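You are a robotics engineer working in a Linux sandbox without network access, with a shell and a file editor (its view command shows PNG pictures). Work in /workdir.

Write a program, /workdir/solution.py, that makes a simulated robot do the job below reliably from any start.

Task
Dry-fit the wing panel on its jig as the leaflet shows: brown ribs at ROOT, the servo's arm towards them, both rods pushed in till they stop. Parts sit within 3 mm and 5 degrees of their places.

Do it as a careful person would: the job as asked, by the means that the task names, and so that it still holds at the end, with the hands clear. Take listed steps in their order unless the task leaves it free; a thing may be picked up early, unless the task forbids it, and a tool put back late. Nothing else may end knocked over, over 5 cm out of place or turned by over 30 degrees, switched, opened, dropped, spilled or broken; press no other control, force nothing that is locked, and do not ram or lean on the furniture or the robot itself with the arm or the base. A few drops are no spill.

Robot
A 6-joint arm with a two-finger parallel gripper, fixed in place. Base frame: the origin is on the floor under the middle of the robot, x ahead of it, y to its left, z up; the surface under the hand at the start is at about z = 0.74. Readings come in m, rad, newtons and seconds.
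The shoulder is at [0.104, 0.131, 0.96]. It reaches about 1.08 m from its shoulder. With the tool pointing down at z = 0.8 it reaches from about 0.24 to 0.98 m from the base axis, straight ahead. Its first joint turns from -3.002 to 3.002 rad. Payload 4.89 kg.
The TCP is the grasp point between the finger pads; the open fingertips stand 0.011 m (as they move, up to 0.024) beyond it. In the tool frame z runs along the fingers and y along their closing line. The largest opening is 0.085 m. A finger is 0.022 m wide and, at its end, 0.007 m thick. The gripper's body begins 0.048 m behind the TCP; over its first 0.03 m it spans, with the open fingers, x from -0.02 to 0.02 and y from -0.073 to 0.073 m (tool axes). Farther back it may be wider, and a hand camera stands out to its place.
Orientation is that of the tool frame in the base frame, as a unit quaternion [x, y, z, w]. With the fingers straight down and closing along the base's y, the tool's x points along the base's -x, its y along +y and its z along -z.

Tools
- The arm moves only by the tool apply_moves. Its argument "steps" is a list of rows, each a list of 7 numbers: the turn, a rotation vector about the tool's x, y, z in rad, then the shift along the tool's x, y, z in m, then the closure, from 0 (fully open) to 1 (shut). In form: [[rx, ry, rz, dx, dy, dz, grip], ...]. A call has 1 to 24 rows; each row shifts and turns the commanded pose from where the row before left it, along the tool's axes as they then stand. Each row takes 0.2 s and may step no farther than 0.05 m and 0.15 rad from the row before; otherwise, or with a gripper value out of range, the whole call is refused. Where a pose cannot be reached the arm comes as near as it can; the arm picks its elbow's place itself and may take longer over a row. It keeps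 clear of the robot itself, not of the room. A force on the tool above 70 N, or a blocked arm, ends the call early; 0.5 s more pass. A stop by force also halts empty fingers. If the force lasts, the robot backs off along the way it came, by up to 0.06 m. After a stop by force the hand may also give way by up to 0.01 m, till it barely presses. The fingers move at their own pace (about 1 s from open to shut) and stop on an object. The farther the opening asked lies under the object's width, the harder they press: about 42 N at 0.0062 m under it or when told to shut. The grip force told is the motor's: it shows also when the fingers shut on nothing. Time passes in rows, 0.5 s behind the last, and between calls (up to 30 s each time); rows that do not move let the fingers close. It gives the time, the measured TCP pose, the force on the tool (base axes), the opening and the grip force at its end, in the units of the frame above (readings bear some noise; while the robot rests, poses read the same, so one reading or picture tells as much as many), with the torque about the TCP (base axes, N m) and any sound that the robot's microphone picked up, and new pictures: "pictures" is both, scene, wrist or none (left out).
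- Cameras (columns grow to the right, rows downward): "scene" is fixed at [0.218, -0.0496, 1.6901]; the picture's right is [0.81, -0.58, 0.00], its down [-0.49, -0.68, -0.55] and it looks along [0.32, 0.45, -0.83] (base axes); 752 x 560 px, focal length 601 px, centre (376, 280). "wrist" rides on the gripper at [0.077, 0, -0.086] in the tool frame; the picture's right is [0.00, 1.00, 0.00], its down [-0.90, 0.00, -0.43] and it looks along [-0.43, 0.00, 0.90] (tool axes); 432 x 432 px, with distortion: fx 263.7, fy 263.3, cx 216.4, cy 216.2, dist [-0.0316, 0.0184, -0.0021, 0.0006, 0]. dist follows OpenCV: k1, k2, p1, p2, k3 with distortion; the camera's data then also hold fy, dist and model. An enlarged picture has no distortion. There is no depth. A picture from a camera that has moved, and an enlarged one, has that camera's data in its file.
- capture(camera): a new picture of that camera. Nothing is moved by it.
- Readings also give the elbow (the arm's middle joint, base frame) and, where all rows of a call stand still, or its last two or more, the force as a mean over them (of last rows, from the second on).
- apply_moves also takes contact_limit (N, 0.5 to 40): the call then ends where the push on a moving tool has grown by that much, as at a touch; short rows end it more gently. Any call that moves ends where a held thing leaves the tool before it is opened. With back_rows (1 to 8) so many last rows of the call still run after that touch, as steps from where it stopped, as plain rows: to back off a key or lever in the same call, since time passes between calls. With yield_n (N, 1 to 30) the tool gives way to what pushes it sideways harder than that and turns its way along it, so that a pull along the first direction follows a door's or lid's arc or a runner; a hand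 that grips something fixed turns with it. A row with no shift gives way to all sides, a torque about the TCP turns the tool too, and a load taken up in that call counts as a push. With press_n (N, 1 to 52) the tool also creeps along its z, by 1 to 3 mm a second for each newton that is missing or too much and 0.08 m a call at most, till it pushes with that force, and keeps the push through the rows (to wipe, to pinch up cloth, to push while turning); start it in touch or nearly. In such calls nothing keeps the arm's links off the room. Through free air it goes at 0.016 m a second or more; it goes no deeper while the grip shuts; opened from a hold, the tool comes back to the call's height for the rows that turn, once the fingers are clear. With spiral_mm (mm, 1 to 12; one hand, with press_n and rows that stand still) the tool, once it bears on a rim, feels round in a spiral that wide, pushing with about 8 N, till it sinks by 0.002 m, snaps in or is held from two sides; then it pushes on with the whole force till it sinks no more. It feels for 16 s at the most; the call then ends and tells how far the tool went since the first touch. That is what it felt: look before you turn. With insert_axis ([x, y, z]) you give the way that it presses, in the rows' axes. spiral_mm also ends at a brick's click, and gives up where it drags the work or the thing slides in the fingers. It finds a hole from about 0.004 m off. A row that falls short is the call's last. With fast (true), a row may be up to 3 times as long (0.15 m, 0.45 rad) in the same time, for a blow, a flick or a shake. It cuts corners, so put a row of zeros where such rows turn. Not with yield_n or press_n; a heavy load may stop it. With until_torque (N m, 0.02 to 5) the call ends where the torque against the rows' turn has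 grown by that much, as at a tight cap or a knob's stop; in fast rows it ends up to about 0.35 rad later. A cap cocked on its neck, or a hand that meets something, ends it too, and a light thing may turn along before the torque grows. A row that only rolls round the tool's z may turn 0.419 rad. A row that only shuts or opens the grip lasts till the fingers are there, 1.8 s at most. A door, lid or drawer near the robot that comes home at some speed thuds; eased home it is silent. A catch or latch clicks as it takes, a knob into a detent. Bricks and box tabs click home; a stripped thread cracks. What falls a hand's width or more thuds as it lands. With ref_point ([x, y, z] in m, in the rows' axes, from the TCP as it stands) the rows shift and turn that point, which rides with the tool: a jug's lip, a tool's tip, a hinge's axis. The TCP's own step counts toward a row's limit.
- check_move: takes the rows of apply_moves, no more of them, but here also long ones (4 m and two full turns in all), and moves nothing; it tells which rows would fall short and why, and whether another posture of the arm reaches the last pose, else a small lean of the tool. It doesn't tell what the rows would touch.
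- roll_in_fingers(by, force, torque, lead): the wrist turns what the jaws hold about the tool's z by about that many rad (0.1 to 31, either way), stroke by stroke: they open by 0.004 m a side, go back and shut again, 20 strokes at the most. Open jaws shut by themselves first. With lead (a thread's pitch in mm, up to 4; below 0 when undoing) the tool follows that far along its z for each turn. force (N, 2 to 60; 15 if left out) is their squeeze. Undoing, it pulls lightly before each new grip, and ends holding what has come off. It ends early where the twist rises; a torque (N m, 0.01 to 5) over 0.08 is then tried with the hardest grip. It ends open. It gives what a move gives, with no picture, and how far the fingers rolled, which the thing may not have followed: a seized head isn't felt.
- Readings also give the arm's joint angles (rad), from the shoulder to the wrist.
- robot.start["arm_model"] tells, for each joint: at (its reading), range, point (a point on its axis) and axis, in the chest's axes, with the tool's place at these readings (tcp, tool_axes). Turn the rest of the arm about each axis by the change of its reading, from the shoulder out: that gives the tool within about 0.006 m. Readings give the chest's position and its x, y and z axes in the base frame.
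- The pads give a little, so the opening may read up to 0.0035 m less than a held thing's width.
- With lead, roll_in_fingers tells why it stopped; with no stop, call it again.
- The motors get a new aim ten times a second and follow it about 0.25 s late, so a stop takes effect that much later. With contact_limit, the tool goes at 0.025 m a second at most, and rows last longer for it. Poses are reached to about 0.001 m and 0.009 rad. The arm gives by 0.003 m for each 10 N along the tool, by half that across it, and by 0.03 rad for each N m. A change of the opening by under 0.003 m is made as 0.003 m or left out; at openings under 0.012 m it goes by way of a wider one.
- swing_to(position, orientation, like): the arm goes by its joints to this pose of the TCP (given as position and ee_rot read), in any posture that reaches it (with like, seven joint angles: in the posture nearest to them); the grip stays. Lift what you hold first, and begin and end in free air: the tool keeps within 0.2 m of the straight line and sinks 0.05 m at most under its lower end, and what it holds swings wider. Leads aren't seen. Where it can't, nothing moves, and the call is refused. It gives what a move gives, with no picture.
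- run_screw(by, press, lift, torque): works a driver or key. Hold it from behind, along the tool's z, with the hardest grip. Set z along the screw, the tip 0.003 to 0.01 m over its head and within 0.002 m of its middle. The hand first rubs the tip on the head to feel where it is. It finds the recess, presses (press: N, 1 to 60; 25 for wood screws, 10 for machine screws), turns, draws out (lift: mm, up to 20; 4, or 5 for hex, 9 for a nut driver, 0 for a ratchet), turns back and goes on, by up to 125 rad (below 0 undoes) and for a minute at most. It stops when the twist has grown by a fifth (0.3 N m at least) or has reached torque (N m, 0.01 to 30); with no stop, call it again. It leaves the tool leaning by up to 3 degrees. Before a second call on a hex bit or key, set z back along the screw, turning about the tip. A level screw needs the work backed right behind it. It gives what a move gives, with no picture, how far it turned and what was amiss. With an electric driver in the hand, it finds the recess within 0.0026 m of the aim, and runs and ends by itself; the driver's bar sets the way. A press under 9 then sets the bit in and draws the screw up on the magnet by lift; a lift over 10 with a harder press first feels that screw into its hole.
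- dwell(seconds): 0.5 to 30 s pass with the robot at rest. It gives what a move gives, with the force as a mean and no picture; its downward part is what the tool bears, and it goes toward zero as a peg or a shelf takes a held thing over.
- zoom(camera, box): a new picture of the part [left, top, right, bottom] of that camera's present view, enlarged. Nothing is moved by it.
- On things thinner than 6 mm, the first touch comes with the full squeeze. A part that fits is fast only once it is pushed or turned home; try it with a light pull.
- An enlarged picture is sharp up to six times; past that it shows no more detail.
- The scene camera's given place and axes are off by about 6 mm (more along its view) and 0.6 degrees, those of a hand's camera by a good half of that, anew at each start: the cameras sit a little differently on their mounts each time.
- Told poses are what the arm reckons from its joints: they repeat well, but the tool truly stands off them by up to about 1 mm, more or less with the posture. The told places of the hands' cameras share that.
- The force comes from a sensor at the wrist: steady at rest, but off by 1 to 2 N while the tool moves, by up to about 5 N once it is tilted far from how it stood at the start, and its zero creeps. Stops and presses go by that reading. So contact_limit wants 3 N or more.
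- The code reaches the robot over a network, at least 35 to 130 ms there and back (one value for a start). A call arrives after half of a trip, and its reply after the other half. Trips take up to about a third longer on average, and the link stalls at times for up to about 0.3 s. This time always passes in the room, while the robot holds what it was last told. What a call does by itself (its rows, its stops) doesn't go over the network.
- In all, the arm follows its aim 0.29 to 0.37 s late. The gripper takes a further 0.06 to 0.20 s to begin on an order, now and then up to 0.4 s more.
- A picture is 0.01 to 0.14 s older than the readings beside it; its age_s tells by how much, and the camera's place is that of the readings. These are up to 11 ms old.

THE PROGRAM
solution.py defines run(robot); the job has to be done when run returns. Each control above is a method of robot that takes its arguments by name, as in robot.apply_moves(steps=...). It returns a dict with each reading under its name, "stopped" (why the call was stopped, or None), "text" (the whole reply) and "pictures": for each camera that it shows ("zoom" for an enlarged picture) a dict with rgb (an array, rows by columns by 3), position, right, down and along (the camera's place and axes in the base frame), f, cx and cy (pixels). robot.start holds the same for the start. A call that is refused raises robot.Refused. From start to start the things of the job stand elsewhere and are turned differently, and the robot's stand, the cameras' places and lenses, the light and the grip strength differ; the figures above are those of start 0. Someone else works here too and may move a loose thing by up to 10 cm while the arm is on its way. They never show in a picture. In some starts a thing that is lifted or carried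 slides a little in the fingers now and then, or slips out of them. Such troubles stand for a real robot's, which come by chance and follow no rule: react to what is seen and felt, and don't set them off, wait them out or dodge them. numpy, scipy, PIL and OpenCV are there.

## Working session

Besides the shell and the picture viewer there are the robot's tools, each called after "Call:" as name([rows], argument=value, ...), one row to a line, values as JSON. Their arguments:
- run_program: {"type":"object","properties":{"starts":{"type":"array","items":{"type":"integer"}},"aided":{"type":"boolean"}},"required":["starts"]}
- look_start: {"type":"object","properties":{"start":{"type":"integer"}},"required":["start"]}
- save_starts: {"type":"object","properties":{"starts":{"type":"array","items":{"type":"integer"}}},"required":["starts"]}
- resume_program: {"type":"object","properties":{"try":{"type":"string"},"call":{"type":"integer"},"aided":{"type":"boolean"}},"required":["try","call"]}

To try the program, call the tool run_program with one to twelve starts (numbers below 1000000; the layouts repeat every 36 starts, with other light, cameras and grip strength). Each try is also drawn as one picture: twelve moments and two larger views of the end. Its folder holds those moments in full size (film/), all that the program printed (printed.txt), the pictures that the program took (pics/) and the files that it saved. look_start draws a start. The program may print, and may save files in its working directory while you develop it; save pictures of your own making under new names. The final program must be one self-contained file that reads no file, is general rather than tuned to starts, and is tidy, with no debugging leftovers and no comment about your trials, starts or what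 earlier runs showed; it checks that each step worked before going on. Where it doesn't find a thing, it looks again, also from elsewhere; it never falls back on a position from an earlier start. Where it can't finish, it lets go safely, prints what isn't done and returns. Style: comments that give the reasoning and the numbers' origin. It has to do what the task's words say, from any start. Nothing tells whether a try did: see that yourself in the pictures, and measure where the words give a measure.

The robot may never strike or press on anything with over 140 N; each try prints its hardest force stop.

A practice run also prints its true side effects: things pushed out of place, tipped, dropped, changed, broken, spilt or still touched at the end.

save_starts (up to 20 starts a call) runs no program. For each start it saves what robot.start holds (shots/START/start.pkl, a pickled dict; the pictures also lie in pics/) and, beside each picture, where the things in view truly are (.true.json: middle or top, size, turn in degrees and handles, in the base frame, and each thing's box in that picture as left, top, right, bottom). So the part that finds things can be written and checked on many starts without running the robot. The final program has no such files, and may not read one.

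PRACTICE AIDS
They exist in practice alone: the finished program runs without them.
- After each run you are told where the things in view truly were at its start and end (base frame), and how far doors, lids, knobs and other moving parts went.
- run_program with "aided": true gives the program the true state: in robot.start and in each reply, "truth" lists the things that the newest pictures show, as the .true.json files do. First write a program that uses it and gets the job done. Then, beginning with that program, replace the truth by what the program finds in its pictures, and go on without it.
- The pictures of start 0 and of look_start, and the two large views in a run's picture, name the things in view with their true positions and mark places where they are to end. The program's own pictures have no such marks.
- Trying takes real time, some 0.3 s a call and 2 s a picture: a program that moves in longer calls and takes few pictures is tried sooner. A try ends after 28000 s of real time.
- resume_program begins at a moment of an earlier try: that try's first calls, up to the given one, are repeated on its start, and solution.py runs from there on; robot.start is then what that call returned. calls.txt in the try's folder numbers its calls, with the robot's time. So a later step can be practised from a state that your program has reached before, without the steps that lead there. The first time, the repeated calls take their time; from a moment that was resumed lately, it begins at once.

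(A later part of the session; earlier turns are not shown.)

```bash
cd /workdir && cat src/20_hand.py src/30_fit.py
```

```text
# ---------------------------------------------------------------------------------------------
# The hand and its camera
# ---------------------------------------------------------------------------------------------

# The camera's stated mount in the tool's axes: it leans 25.5 degrees towards the fingers.
CAMERA = shift(77, 0, -86) @ turn("y", -25.5) @ turn("z", 90)
FULL_GAP = 85.2
PICTURE_SIZE, FOCAL_LENGTH = 432, 264


def fingertip(gap):
    """How far the fingertips stand beyond the TCP: they swing on links of 57 mm."""
    return 24 - 57 + np.sqrt(57 ** 2 - (gap / 2 - 6) ** 2)


def gripper_solid(gap):
    """Wrist, body, camera, links and fingers in the tool's axes, a little too large."""
    tip, half = fingertip(gap), gap / 2
    cells = [box((-58, 58), (-58, 58), (-300, -180)), box((-38, 38), (-45, 45), (-180, -62)),
             box((-20, 20), (-60, 60), (-62, -46)), box((62, 100), (-20, 20), (-125, -92))]
    # Cross sections: z, half the width, and y of the inner and the outer face.
    finger = [(tip, 11, half, half + 7), (tip - 34, 11, half, half + 7.5),
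              (tip - 38, 11.5, half, half + 17), (tip - 46, 18, half + 2, half + 30),
              (-46, 20, 3, 62 + half / 4)]
    backing = [(tip - 5, 7, half + 6, half + 11), (tip - 10, 7, half + 6, half + 13.5),
               (tip - 36, 7, half + 6, half + 14)]
    for side, levels in itertools.product((-1, 1), (finger, backing)):
        for lower, upper in zip(levels, levels[1:]):
            cells.append([(sx * level[1], side * level[2 + k], level[0])
                          for sx in (-1, 1) for k in (0, 1) for level in (upper, lower)])
    return Solid(cells, 4)


def posture(pose):
    """How many mm the arm could reach beyond this tool pose, and the last joint's angle in
    degrees. The lengths are those of robot.start["arm_model"]."""
    wrist = pose[:3, 3] - 242 * pose[:3, 2] - (60, 0, 960)
    swing = np.arctan2(wrist[1], wrist[0]) - np.arcsin(127 / max(np.hypot(*wrist[:2]), 127))
    sideways = np.array([-np.sin(swing), np.cos(swing), 0])
    forward = unit(np.cross(pose[:3, 2], sideways))
    spare = 817 - np.linalg.norm(wrist - 100 * forward - 127 * sideways)
    return spare, np.degrees(np.arctan2(forward @ pose[:3, 1], -forward @ pose[:3, 0]))


def reachable(pose, margin=18):
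    """The arm stops some 15 mm short of full stretch, and its last joint at 175 degrees."""
    spare, twist = posture(pose)
    return spare > margin and abs(twist) < 168


class Picture:
    """A wrist picture with the camera's geometry. Its hand pose comes from the camera's data,
    which are ten times finer than the pose readings."""

    def __init__(self, data, hand):
        self.owner, self.gap = hand, hand.gap
        self.rgb = hand.evenly_exposed(np.asarray(data["rgb"], np.float32))
        left, _, right = np.linalg.svd(np.transpose([data["right"], data["down"], data["along"]]))
        self.told = frame(left @ right, 1000 * np.asarray(data["position"]))
        self.hand = self.told @ inverse(CAMERA)
        self.focal = np.array([data["f"], data.get("fy", data["f"])])
        self.centre = np.array([data["cx"], data["cy"]])
        self.distortion = data.get("dist", (0, 0, 0, 0, 0))
        self.limit = np.array(self.rgb.shape[1::-1]) - 3

    @property
    def camera(self):
        return self.told @ self.owner.mount_error

    @property
    def eye(self):
        return self.camera[:3, 3]

    def project(self, points, camera=None):
        local = carry(inverse(self.camera if camera is None else camera), points)
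        x, y = np.moveaxis(np.clip(local[..., :2] / np.maximum(local[..., 2:], 1), -1.5, 1.5), -1, 0)
        k1, k2, p1, p2, _ = self.distortion
        r2 = x * x + y * y
        radial = 1 + k1 * r2 + k2 * r2 * r2
        return self.centre + self.focal * np.stack(
            [x * radial + 2 * p1 * x * y + p2 * (r2 + 2 * x * x),
             y * radial + 2 * p2 * x * y + p1 * (r2 + 2 * y * y)], -1)

    def colours(self, pixels):
        """Colours at a two-dimensional array of pixel positions."""
        return cv2.remap(self.rgb, pixels.astype(np.float32), None, cv2.INTER_LINEAR,
                         borderMode=cv2.BORDER_REPLICATE)

    def samples(self, points, bodies=()):
        """The colours of those of the points that it sees."""
        return self.colours(self.project(points)[None])[0][self.sees(points, bodies)]

    def sees(self, points, bodies=()):
        """Whether points are in the picture and hidden neither by the gripper nor by bodies,
        which are pairs of a solid and its pose."""
        pixels = self.project(points)
        seen = ((pixels > 2) & (pixels < self.limit)).all(-1)
        for solid, pose in [(self.owner.gripper(self.gap), self.hand), *bodies]:
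            back = inverse(pose)
            seen[seen] = ~solid.blocks(carry(back, points[seen]), carry(back, self.eye))
        return seen


class Hand:
    """Moves the tool through poses in the base frame and takes the wrist pictures."""

    def __init__(self, robot):
        self.robot, self.reading = robot, robot.start
        self.mount_error = np.eye(4)
        self.white = None               # the colour that this camera gives the jig
        self.table_tint = None
        self.closure = 0.0
        self.aim = self.pose            # what the robot's commanded pose is believed to be
        self._grippers = {}

    @property
    def pose(self):
        return frame(Rotation.from_quat(self.reading["ee_rot"]).as_matrix(),
                     1000 * np.asarray(self.reading["position"]))

    @property
    def gap(self):
        return 1000 * self.reading["finger_gap"]

    @property
    def force(self):
        return np.array(self.reading["force"], float)

    def gripper(self, gap):
        gap = round(gap)
        if gap not in self._grippers:
            self._grippers[gap] = gripper_solid(gap)
        return self._grippers[gap]

    def tint(self, rgb):
        """Colours in the terms of the kit's table. The 8 added levels calm the grain in shadows."""
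        red, green, blue = np.moveaxis((rgb + 8) / (self.white + 8), -1, 0)
        return np.log(np.stack([red / green, blue / green, (red + green + blue) / 3], -1))

    def evenly_exposed(self, rgb):
        """Each picture sets its own exposure; this undoes that by the table's brightness."""
        if self.table_tint is None:
            return rgb
        tints = self.tint(cv2.resize(rgb, (54, 54), interpolation=cv2.INTER_AREA)) - self.table_tint
        table = np.linalg.norm(tints[..., :2], axis=2) < 0.08
        return rgb / np.float32(np.exp(np.median(tints[table, 2]))) if table.mean() > 0.1 else rgb

    def _rows(self, poses, stride, swing):
        rows, last = [], self.aim
        for pose in poses:
            whole = to_vector(inverse(last) @ pose)
            count = int(np.ceil(max(np.linalg.norm(whole[:3]) / stride,
                                    np.linalg.norm(whole[3:]) / swing, 1) - 1e-6))
            for k in range(count):
                axes = Rotation.from_rotvec(whole[3:] * k / count).as_matrix()
                rows.append([*(whole[3:] / count).tolist(),
                             *(axes.T @ whole[:3] / count / 1000).tolist(), self.closure])
            last = pose
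        return rows

    def move(self, *poses, stride=40, swing=0.14, **options):
        """Goes through the poses, by stride mm and swing rad a row at most, and comes to rest.
        Returns why the robot stopped short, or None."""
        rows = self._rows(poses, stride, swing) + [[0.0] * 6 + [self.closure]]
        for first in range(0, len(rows), 24):
            self.reading = self.robot.apply_moves(steps=rows[first:first + 24], **options)
            if self.reading["stopped"]:
                self.aim = self.pose
                return self.reading["stopped"]
        # Poses are reached to 1 mm and 0.009 rad. More means that the arm fell short, and the
        # rest is scatter round the commanded pose, which readings therefore correct only in part.
        miss = to_vector(inverse(poses[-1]) @ self.pose)
        short = np.linalg.norm(miss[:3]) > 6 or np.linalg.norm(miss[3:]) > 0.04
        self.aim = blend(poses[-1], self.pose, 1 if short else 0.5)
        return "out of reach" if short else None

    def way(self, target, level, retreat=0):
        """Poses that lead up to the level (a height of the TCP), across and down to the target.
        The way across lies by retreat nearer to the robot, and on it the wrist turns the way
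        round that its last joint allows. The corners come twice, so the arm doesn't cut them."""
        start, end = [shift(z=max(level - pose[2, 3], 0)) @ pose for pose in (self.aim, target)]
        twists = [posture(pose)[1] for pose in (start, end)]
        plain = [shift(-retreat) @ pose @ turn("z", -twist) for pose, twist in zip((start, end), twists)]
        across = [blend(*plain, share) @ turn("z", np.interp(share, (0, 1), twists))
                  for share in np.linspace(0, 1, 2 + int(abs(twists[1] - twists[0]) / 50))]
        return [start, *across, end, target]

    def open_to(self, gap):
        self.closure = float(np.clip(1 - gap / FULL_GAP, 0, 1))
        self.reading = self.robot.apply_moves(steps=[[0.0] * 6 + [self.closure]] * 2)

    def picture(self):
        return Picture(self.robot.capture(camera="wrist")["pictures"]["wrist"], self)

    def scene(self):
        return Picture(self.robot.capture(camera="scene")["pictures"]["scene"], self)

    def enlarged(self, middle, size):
        left, top = np.clip(np.subtract(middle, size / 2), 0, PICTURE_SIZE - size)
        area = [float(v) for v in (left, top, left + size, top + size)]
        return Picture(self.robot.zoom(camera="wrist", box=area)["pictures"]["zoom"], self)


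# ---------------------------------------------------------------------------------------------
# Fitting a solid to pictures
# ---------------------------------------------------------------------------------------------

STEP = 0.5                                      # px between the samples of a colour profile


def likeness(tints, colours):
    """How near tints lie to a path of colours, from 0 to 1. Light varies the brightness far more
    than the hue, and strong hues more than weak ones."""
    best = 0
    for start, end in zip(np.float32(colours), np.float32(colours)[1:]):
        leeway = np.float32((0.06, 0.08, 0.3)) + np.abs(start + end) * np.float32((0.07, 0.07, 0))
        way, off = (end - start) / leeway, (tints - start) / leeway
        off -= np.clip(off @ way / (way @ way), 0, 1)[..., None] * way
        best = np.maximum(best, 1 / (1 + ((off ** 2).sum(-1) / 3) ** 2))
    return best


class Marks:
    """Model points in one picture, and for each the few places across its edge where the
    picture shows an edge (or a printed line): offsets in px, and strengths from 0 to 1."""

    def __init__(self, picture, pose, points, tangents, reach):
        self.picture, self.points = picture, points
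        world = carry(pose, points)
        self.pixels = picture.project(world)
        along = picture.project(world + 0.5 * tangents @ pose[:3, :3].T) - self.pixels
        self.normals = unit(along[:, ::-1] * (1, -1))
        # The few edges that cross a part's length are all that fixes it lengthwise.
        self.crossing = np.abs(tangents[:, 0]) < 0.7
        self.reach = reach
        steps = int(np.ceil((reach + 3) / STEP))
        self.grid = np.arange(-steps, steps + 1) * STEP
        line = self.pixels[:, None] + self.grid[:, None] * self.normals[:, None]
        self.profiles = np.mean([picture.colours(line + k * unit(along)[:, None])
                                 for k in (-1, 0, 1)], 0)
        self.inside = ((line > 0) & (line < picture.limit + 2)).all(-1)

    def shifted(self, values, pixels):
        return np.roll(values, -int(pixels / STEP), 1)

    def keep_peaks(self, response, strength):
        before, after = np.roll(response, 1, 1), np.roll(response, -1, 1)
        peak = (response > before) & (response >= after) & (np.abs(self.grid) <= self.reach)
        between = (before - after) / (2 * np.minimum(before + after - 2 * response, -1e-6))
        strength = strength * peak * self.inside
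        best = np.argsort(-strength, 1)[:, :2 + int(self.reach / 3)]
        self.offsets = np.take_along_axis(self.grid + STEP * between, best, 1)
        self.strengths = np.take_along_axis(strength, best, 1)
        return self


def edge_marks(picture, solid, pose, colours, bodies, reach):
    """Marks on the solid's visible edges. They count the more, the better the colours on their
    two sides agree with where the solid is."""
    world = carry(pose, solid.points)
    eye = carry(inverse(pose), picture.eye)
    rays = solid.points - eye
    sideways = np.cross(unit(rays), solid.tangents)
    seen = np.linalg.norm(sideways, axis=1) > 0.3           # an edge seen end on has no direction
    seen[seen] = picture.sees(world[seen], [*bodies, (solid, pose)])
    points, tangents, sideways = solid.points[seen], solid.tangents[seen], unit(sideways[seen])
    # An edge is part of the outline if the solid lies on just one side of it.
    step = 0.2 if solid.smooth else 0.5
    covered = np.array([solid.blocks(points + side * step * sideways + 0.2 * rays[seen], eye)
                        for side in (-1, 1)])
    used = covered[0] != covered[1] if solid.smooth else np.ones(len(points), bool)
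    if used.sum() < 6:
        return None
    marks = Marks(picture, pose, points[used], tangents[used], reach)
    towards = picture.project(carry(pose, (points + sideways)[used])) - marks.pixels
    covered = np.where((towards * marks.normals).sum(1) > 0, covered[:, used], covered[::-1, used])
    marks.outline = covered[0] != covered[1]

    change = np.linalg.norm(marks.shifted(marks.profiles, 1) - marks.shifted(marks.profiles, -1), axis=2)
    # Contrast, with a floor that keeps the grain in dark places from counting.
    contrast = change / (np.linalg.norm(marks.profiles, axis=2) + 60)
    strength = contrast ** 2 / (contrast ** 2 + 0.07 ** 2)
    if colours:
        alike = likeness(picture.owner.tint(marks.profiles), colours)
        sides = [np.maximum(marks.shifted(alike, 1.5 * side), marks.shifted(alike, 2.5 * side))
                 for side in (-1, 1)]
        inner = np.where(covered[0][:, None], sides[0], sides[1])
        outer = np.where(covered[0][:, None], sides[1], sides[0])
        strength *= np.where(marks.outline[:, None], (0.1 + 0.9 * inner) * (1 - 0.5 * outer),
                             0.05 + 0.45 * np.minimum(*sides))
    return marks.keep_peaks(change, strength)


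def line_marks(picture, pose, bodies, reach):
    """Marks on the thin dark lines that are printed on the jig."""
    points, tangents = JIG_LINES
    seen = picture.sees(carry(pose, points + (0, 0, 0.05)), [*bodies, (JIG, pose)])
    if seen.sum() < 6:
        return None
    marks = Marks(picture, pose, points[seen], tangents[seen], reach)
    red = marks.profiles[..., 0] + 10                       # blue ink is darkest in the red
    before, after = marks.shifted(red, -2), marks.shifted(red, 2)
    depth = np.maximum(1 - red / np.minimum(before, after), 0)
    marks.outline = np.ones(seen.sum(), bool)
    return marks.keep_peaks(before + after - 2 * red, depth ** 2 / (depth ** 2 + 0.04 ** 2))


@dataclass
class Evidence:
    """How well a model's points lie on the edges in the pictures."""
    share: float = 0.0              # of all points, weighted
    crossing: float = 0.0           # of those on its ends and notches
    count: int = 0

    @property
    def surplus(self):
        """How many more points lie on an edge than would by chance (about 15 in 100)."""
        return (self.share - 0.15) * self.count


def solve(marks, project, sigmas, start, tries):
    """The small change (a vector, with prior spread sigmas about zero) that lays the points on
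    their marks, and the evidence for it.

    project(marks, change) gives the points' pixels; the marks were taken at the change start."""
    def across(change):
        return np.concatenate([((project(m, change) - m.pixels) * m.normals).sum(1) for m in marks])

    slopes = np.transpose([across(start + 0.01 * step) / 0.01 for step in np.diag(sigmas)])
    offsets = np.concatenate([m.offsets for m in marks]) + (slopes @ (start / sigmas))[:, None]
    strengths = np.concatenate([m.strengths for m in marks])
    crossing = np.concatenate([m.crossing for m in marks])
    # Crossing edges weigh more, up to half of the whole.
    weights = np.where(crossing, np.clip((~crossing).sum() / max(crossing.sum(), 1), 1, 5), 1)
    weights *= np.where(np.concatenate([m.outline for m in marks]), 1, 0.5)

    def support(changes, blur):
        misses = offsets - (changes @ slopes.T)[..., None]
        return strengths * np.exp(-0.5 * (misses / blur) ** 2)

    def settle(change, blur):
        for blur in np.geomspace(blur, 0.5, 8):
            pull = support(change, blur)
            total = pull.sum(1)
            targets = (pull * offsets).sum(1) / (total + 1e-9)
            # Neighbouring marks share their errors, so each counts as if good to 2 px only.
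            trust = weights * total / (total + 0.15) * np.minimum(strengths.max(1) * 2, 1) / (1.5 + blur) ** 2
            change = np.linalg.solve(slopes.T @ (slopes * trust[:, None]) + np.eye(len(sigmas)),
                                     slopes.T @ (trust * targets))
        return change

    def share(change):
        return support(change, 0.8).max(1) @ weights / weights.sum()

    def best_of(guesses, blur, count):
        rough = support(guesses, blur).max(2) @ weights
        return [settle(guess, blur) for guess in guesses[np.argsort(-rough)[:count]]]

    def merit(change):
        return share(change) * (1 - 0.004 * change @ change)

    blur = max(marks[0].reach / 4, 0.8)
    best = settle(start / sigmas, blur)
    if tries:
        draws = np.random.default_rng(0).normal(size=(200, len(sigmas)))
        best = max([best, *best_of(draws, blur, tries)], key=merit)
        # Long edges leave the first coordinate open, so that one is scanned by itself.
        scan = np.array([[first, *best[1:]] for first in np.linspace(-3, 3, 41)])
        best = max([best, *best_of(scan, 1, 2)], key=merit)
    found = support(best, 0.8).max(1)
    return best * sigmas, Evidence(share(best), found @ crossing / max(crossing.sum(), 1), len(found))


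def fit(solid, colours, pose, pictures, spread, bodies=(), tries=3):
    """The solid's pose refined in the pictures, and the evidence for it.
    spread: how far it may be off, along (mm) and about (degrees) its own axes."""
    sigmas = np.r_[spread[:3], np.radians(spread[3:])]
    middle = shift(*solid.middle)

    def moved(change):
        return pose @ middle @ from_vector(change) @ inverse(middle)

    def project(marks, change):
        return marks.picture.project(carry(moved(change), marks.points))

    # The first search covers twice the spread, as the nearest picture shows it.
    scale = max(p.focal[0] / np.linalg.norm(p.eye - carry(pose, solid.middle)) for p in pictures)
    stray = max(*sigmas[:3], *(sigmas[4:] * solid.size[0] / 3))
    change = np.zeros(6)
    for reach, count in ((np.clip(2 * scale * stray, 3, 20), tries), (3, 0)):
        marks = [edge_marks(p, solid, moved(change), colours, bodies, reach) for p in pictures]
        marks = [m for m in marks if m]
        if not marks:
            return pose, Evidence()
        change, evidence = solve(marks, project, sigmas, change, count)
    return moved(change), evidence
```

```bash
cd /workdir && cat src/40_search.py src/60_grip.py
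```

```text
# ---------------------------------------------------------------------------------------------
# Finding things
# ---------------------------------------------------------------------------------------------

class Plan:
    """A view from above of the level z, between two corners, pieced together from pictures.
    Each spot is taken from the camera that stood most nearly over it."""

    def __init__(self, pictures, low, high, z, pitch):
        self.low, self.z, self.pitch = np.asarray(low, float), z, pitch
        x, y = np.meshgrid(*[np.arange(a, b, pitch) for a, b in zip(low, high)])
        self.points = points = np.dstack([x, y, np.full_like(x, z)])
        self.rgb, nearest = np.zeros(points.shape, np.float32), np.full(x.shape, np.inf)
        for picture in pictures:
            pixels = picture.project(points)
            away = np.linalg.norm(points - picture.eye, axis=2)
            better = ((pixels > -1) & (pixels < picture.limit + 3)).all(2) & (away < nearest)
            self.rgb[better], nearest[better] = picture.colours(pixels)[better], away[better]

    def bars(self, image, length, width, count):
        """The best places (score, x, y, degrees) for a bar that is bright in the image and has
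        darker ground on both sides and at both ends."""
        def blur(picture, along, across):
            return cv2.blur(picture, [2 * int(side / self.pitch / 2) + 1 for side in (along, across)])

        def beside(picture, distance, axis):
            return np.maximum(*[np.roll(picture, side * round(distance / self.pitch), axis)
                                for side in (-1, 1)])

        rim = min(2 + width / 12, 6)
        found, size = [], np.array(image.shape[::-1])
        # Half a step of the angle moves the bar's ends by a third of its width.
        steps = int(np.clip(180 / np.degrees(4 / 3 * min(width, 12) / length), 60, 180))
        for degrees in np.arange(steps) * 180 / steps:
            warp = cv2.getRotationMatrix2D((0, 0), degrees, 1)
            corners = np.array([(0, 0), size * (1, 0), size * (0, 1), size]) @ warp[:, :2].T
            warp[:, 2] = 20 - corners.min(0)
            turned = cv2.warpAffine(image, warp, (np.ptp(corners, axis=0) + 40).astype(int))
            core = blur(turned, 4 * rim, max(0.7 * width, width - 8))
            ridge = core - beside(blur(turned, 4 * rim, rim), width / 2 + 1.5 * rim, 0)
            ends = beside(blur(np.maximum(ridge, 0), 2 * rim, 0), length / 2 + 3 * rim, 1)
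            score = blur(ridge, length, 0) - 0.3 * ends
            for _ in range(count):
                _, best, _, (column, row) = cv2.minMaxLoc(score)
                spot = cv2.invertAffineTransform(warp) @ (column, row, 1)
                found.append((best, *(self.low + self.pitch * spot), degrees))
                half = (np.array([0.6 * length, width / 2 + 4]) / self.pitch).astype(int)
                cv2.rectangle(score, (column, row) - half, (column, row) + half, -1, cv2.FILLED)
        kept = []
        for bar in sorted(found, reverse=True):
            offsets = [carry(inverse(shift(*other[1:3]) @ turn("z", other[3])), (*bar[1:3], 0))
                       for other in kept]
            if all(abs(along) > 0.6 * length or abs(across) > width / 2 + 5 + abs(along) / 10
                   for along, across, _ in offsets):
                kept.append(bar)
            if len(kept) == count:
                break
        return kept


def spot_jig(pictures, low, high, z, pitch):
    """The jig's rough pose, but for its two ends: a white oblong of the board's size. Or None."""
    plan = Plan(pictures, low, high, z, pitch)
    palest = plan.rgb.min(2)
    white = np.clip(palest / (np.percentile(palest, 99) + 1) / 0.3 - 1.3, 0, 1).astype(np.float32)
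    score, x, y, degrees = plan.bars(white, BOARD[1], BOARD[0], 1)[0]
    return shift(x, y, z) @ turn("z", degrees - 90) if score > 0.45 else None


def fit_jig(pose, pictures, spread, bodies=(), mount_spread=(1e-3, 1e-4)):
    """Refines the jig's pose by its printed lines and its pegs. Gives the pose, the camera's
    mounting error and the share of the lines found. Both spreads are (mm, degrees)."""
    sigmas = np.repeat([spread[0], np.radians(spread[1]), mount_spread[0], np.radians(mount_spread[1])], 3)
    hand = pictures[0].owner
    mount = hand.mount_error

    def project(marks, change):
        return marks.picture.project(carry(pose @ from_vector(change[:6]), marks.points),
                                     marks.picture.told @ mount @ from_vector(change[6:]))

    change, evidence = np.zeros(12), Evidence()
    for reach, tries in ((np.clip(4 * spread[0], 3, 12), 6), (3, 0)):
        marks = [line_marks(p, pose @ from_vector(change[:6]), bodies, reach) for p in pictures]
        marks = [m for m in marks if m]
        if marks:
            change, evidence = solve(marks, project, sigmas, change, tries)
            hand.mount_error = mount @ from_vector(change[6:])
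    return pose @ from_vector(change[:6]), evidence.share


def colour_share(kind, pose, pictures, bodies=()):
    """How much of the part shows in its own colours, judged by the patch that does worst."""
    shares, seen_tints = [], []
    for points, colours in kind.patches:
        points = carry(pose, points)
        tints = [p.owner.tint(colour) for p in pictures if len(colour := p.samples(points, bodies))]
        if tints:
            # The lamp's glare can bleach a patch in one view, so the best view counts for half.
            views = [likeness(view, colours).mean() for view in tints if 3 * len(view) > max(map(len, tints))]
            shares.append((likeness(np.concatenate(tints), colours).mean() + max(views)) / 2)
            seen_tints += tints
    if not shares:
        return 0.0
    if kind.name.endswith("rib"):
        # In shade a pale rib is as dark as a brown one, but it stays yellower: this mix of the
        # two hues is about 0 for pale wood and 0.15 for brown wood in any light.
        redness = np.median(np.concatenate(seen_tints) @ (1, 0.55, 0))
        debug("redness", redness, np.median(np.concatenate(seen_tints), 0))
        if (redness > 0.075) != (kind.name == "brown rib"):
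            return 0.5 * min(shares)
    return min(shares)


def best_match(kind, poses, pictures, spread, bodies=()):
    """The part as it shows in the pictures, fitted from whichever of the poses does best."""
    matches = []
    for pose in poses:
        pose, evidence = fit(kind.solid, kind.colours, pose, pictures, spread, bodies)
        part = Part(kind, pose, evidence.share, colour_share(kind, pose, pictures, bodies), evidence.crossing)
        # A side with few edges would win by its share alone. In doubt, a part stands upright.
        matches.append((max(evidence.surplus, 1e-3 * part.edges) * part.colour * (1.15 if part.upright else 1), part))
    debug("match", kind.name, *["%.2f/%.2f/%d" % (m.edges, m.colour, e) for e, m in matches])
    return max(matches, key=lambda match: match[0])[1]


def centred(part, pictures, bodies):
    """A long part's edges look the same when it is shifted along itself. This gives its pose,
    shifted by up to 50 mm to where its colours begin and end."""
    solid = part.kind.solid
    if solid.size[0] < 100:
        return part.pose
    steps = int(solid.size[0] / 2)
    axis = carry(part.pose, solid.middle + np.outer(2 * np.arange(steps + 50) - steps - 49, (1, 0, 0)))
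    votes = np.zeros(len(axis))
    for picture in pictures:
        tints = picture.owner.tint(picture.colours(picture.project(axis)[None]))[0]
        votes += picture.sees(axis, bodies) * (likeness(tints, part.kind.colours) - 0.4)
    shifts = np.arange(-50, 51, 2)
    # The small charge on the shift keeps the pose where the pictures don't tell.
    merits = np.convolve(votes, np.ones(steps), "valid") - 0.08 * np.abs(shifts)
    return part.pose @ shift(shifts[merits.argmax()])


def identify(part, pictures, bodies, anyhow):
    """The best match near the part's pose: on any of its sides, and either way round. With
    anyhow, it may also lean on something."""
    kind = part.kind
    match = best_match(kind, [part.pose], pictures, (2, 1.5, 3, 2, 1.5, 0.5 + 200 / kind.solid.size[0]), bodies)
    # White on white, a fitted part shows too little to tell its sides apart anew.
    rounds = 0 if part.let_in and match.sure else 3
    for round_ in range(rounds):
        last = match
        middle = Part(kind, centred(match, pictures, bodies))
        poses = kind.laid(middle.ground, [np.eye(4), *kind.sides, *kind.leanings * anyhow])
        if anyhow:                      # what it rests on isn't known
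            poses = [shift(*middle.middle - carry(pose, kind.solid.middle)) @ pose for pose in poses]
        spread = (4, 3, 5, 9, 4, 2) if anyhow and round_ == 0 else (3, 1.5, 3, 4, 2, 1)
        match = best_match(kind, [match.pose, *poses], pictures, spread, bodies)
        if np.abs(match.corners - last.corners).max() < 2 or match.score < 0.05:
            break
    return best_match(kind, [match.pose], pictures, (2, 1, 1, 3, 1, 1), bodies)


def search(wanted, pictures, plan, clutter, known, guess=False):
    """Finds parts of the wanted kinds (a list, with repeats) other than the known parts. With
    guess, it also gives faint matches, which are then to be looked at closely."""
    tints = pictures[0].owner.tint(cv2.GaussianBlur(plan.rgb, (0, 0), 0.7)).astype(np.float32)
    # The leaflet's drawings would pass for parts.
    allowed = plan.rgb.any(2) & ~clutter.at(clutter.paper, plan.points)
    found, faint = [], []

    def missing(kind):
        return wanted.count(kind) - sum(part.kind is kind for part in found)

    def grounds(colours, size, count, where=True):
        image = (likeness(tints, colours) * (allowed & where)).astype(np.float32)
        return [shift(x, y, plan.z - 7) @ turn("z", degrees)
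                for strength, x, y, degrees in plan.bars(image, *size, count) if strength > 0.18]

    def candidates(kind, lies):
        size, colours = np.abs(lies[0][:2, :3]) @ kind.solid.size, kind.colours
        if kind.name == "servo":        # its red label sets it apart from all other dark things
            size, colours = (18, 18), SERVO_LABEL
        count = missing(kind) + sum(part.kind is kind for part in known + found) + 3
        if kind.name == "black rod":    # a rack's edge would pass for it
            spots = grounds(colours, size, count, ~clutter.at(clutter.racks, plan.points))
        else:
            spots = grounds(colours, size, count)
        if kind.rod:                    # it hardly stands out from its cradle, whose edges do
            spots = [spot for spot in spots if not clutter.in_cradle(spot[:3, 3])
                     or abs(spot[:3, 0] @ clutter.cradle[:3, 1]) > 0.15]
            for side in (-1, 1):
                seat = clutter.cradle @ shift(0, side * CRADLE_PITCH / 2)
                yield best_match(kind, [seat], pictures, (4, 3, 0.3, 0.1, 0.1, 2))
        for ground in spots:
            debug("bar", kind.name, len(lies), np.round([*ground[:3, 3], heading(ground)]))
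            yield best_match(kind, kind.laid(ground, lies), pictures, (4, 3, 7, 3, 2, 1 + 150 / size[0]))

    # Most parts stand upright; those that aren't found so are looked for on their sides.
    for upright in (True, False):
        matches = [match for kind in dict.fromkeys(wanted) if missing(kind) and (upright or kind.sides)
                   for match in candidates(kind, [np.eye(4)] if upright else kind.sides)]
        for match in sorted(matches, key=lambda match: -match.score):
            if any(map(match.overlaps, known + found)) or clutter.explains(match):
                continue
            if match.sure and missing(match.kind):
                found.append(match)
            elif guess and match.score > 0.04:
                faint.append(match)
    return found + faint


# ---------------------------------------------------------------------------------------------
# Choosing a grip
# ---------------------------------------------------------------------------------------------

@dataclass
class Grip:
    tool: np.ndarray                # the tool's pose in the part's axes while it holds it
    approach: np.ndarray            # the same before the fingers close, when it may lean sideways
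    width: float
    cost: float
    balanced: bool                  # whether it is upright and over the part's centre of weight
    opening: float = None
    goal: np.ndarray = None

    @property
    def release(self):
        """The opening that lets the part go. Under 12 mm the fingers would open wider first."""
        return max(self.width + 5, 13)


def grips_on(part):
    """Every way to hold the part from above as it lies, the more natural the cheaper."""
    kind, solid = part.kind, part.kind.solid
    # A small part also fits between the fingers lengthwise.
    for way in (0, 90) if solid.size[0] < 70 else (0,):
        bearing = inverse(part.squared) @ part.bearing @ turn("z", way)
        points = carry(inverse(bearing), solid.points)
        centre, origin = carry(inverse(bearing), [solid.centroid(), (0, 0, solid.middle[2])])[:, 0]
        for station in np.add(kind.stations, origin):
            between = points[np.abs(points[:, 0] - station) < 11]
            if len(between):
                # Held off its centre of weight, a part that slides in the fingers also tips.
                yield from grips_at(part, bearing, station, between, abs(station - centre) / 12 + way / 45)


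def grips_at(part, bearing, station, between, cost):
    """The grips at one station along the bearing, where the pads face the points between."""
    bottom, top = between[:, 2].min(), between[:, 2].max()
    depths = part.kind.depths if part.upright else (min(top - bottom - 0.8, 20), (top - bottom) / 2)
    pitches = (0, -12, 12, -25, 25, -35, 35, -42, 42) + (-55, 55) * (not part.upright)
    # A thin part swings square to fingers that lean sideways; a wide one would stay askew.
    sides = (0, -5, 5, -9, 9) if np.ptp(between[:, 1]) < 8.5 else (0,)
    for (rank, depth), flip, pitch, side in itertools.product(enumerate(depths), (0, 180), pitches, sides):
        held = between[between[:, 2] > top - depth - 1, 1]
        if np.ptp(held) < min(part.kind.solid.size) / 2:    # just the servo's arm, or a post
            continue
        # On a part that lies flat, the depth is that of the fingertips' lower corners.
        corner = 0 if part.upright else 11 * np.sin(np.radians(abs(pitch)))
        tips = bearing @ shift(station, (held.min() + held.max()) / 2, top - depth + corner)
        tool = turn("y", pitch) @ turn("z", flip) @ DOWN @ shift(z=-fingertip(np.ptp(held)))
        # The camera sees less of the part where it leans down towards it.
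        tilt = abs(pitch) / (6 if (pitch < 0) == (flip == 0) else 10) + abs(side) / 2
        yield Grip(tips @ tool, tips @ turn("x", side) @ tool, np.ptp(held), cost + rank + tilt,
                   balanced=cost < 0.4 and not (tilt or rank))


def crowding(bench, part, pose, gap):
    """A cost for the gripper at this pose: infinite if it would touch the table, the jig, a part
    or something tall, and growing as it comes near them or goes into a rack."""
    gripper = bench.hand.gripper(gap)
    points, back = carry(pose, gripper.points), inverse(pose)
    if points[:, 2].min() < bench.table - 0.6 or bench.clutter.hits(points):
        return np.inf
    room = 3.0
    for solid, place in [(JIG, bench.jig), *bench.bodies(points[points[:, 2] < pose[2, 3] + 50], but=part)]:
        room = min(solid.clearance(carry(inverse(place), points), room),
                   gripper.clearance(carry(back @ place, solid.points), room))
        if room < 0.4:
            return np.inf
    bumps = sum(np.linalg.norm(bump - pose[:3, 3]) < 25 for bump in bench.bumps)
    return 1.5 * (3 - room) + 0.4 * bench.clutter.rack_depth(points) + 4 * bumps


def choose_grip(bench, part, goals=(), surcharge=lambda grip: 0):
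    """The cheapest grip that is clear and in reach both where the part lies and at one of the
    goals (poses of the part; none means anywhere). None if there is no such grip."""
    lying, grips, best = part.squared, list(grips_on(part)), None
    for grip in grips:
        grip.cost += surcharge(grip)
    for grip in sorted(grips, key=lambda grip: grip.cost):
        if grip.cost >= (best.cost if best else np.inf):
            break
        pose = lying @ grip.approach
        if not (reachable(pose) and reachable(shift(z=50) @ pose)):
            continue
        grip.cost += abs(posture(pose)[1]) / 200
        cost, grip.opening = min((crowding(bench, part, pose, gap) + (grip.width + 12 - gap) / 4, gap)
                                 for gap in (grip.width + 12, grip.release))
        if np.isfinite(cost) and goals:
            costs = [crowding(bench, part, goal @ grip.tool, grip.release) + abs(posture(goal @ grip.tool)[1]) / 200
                     if reachable(shift(z=70) @ goal @ grip.tool) else np.inf for goal in goals]
            cost, grip.goal = cost + min(costs), goals[np.argmin(costs)]
        grip.cost += cost
        if grip.cost < (best.cost if best else np.inf):
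            best = grip
    return best
```

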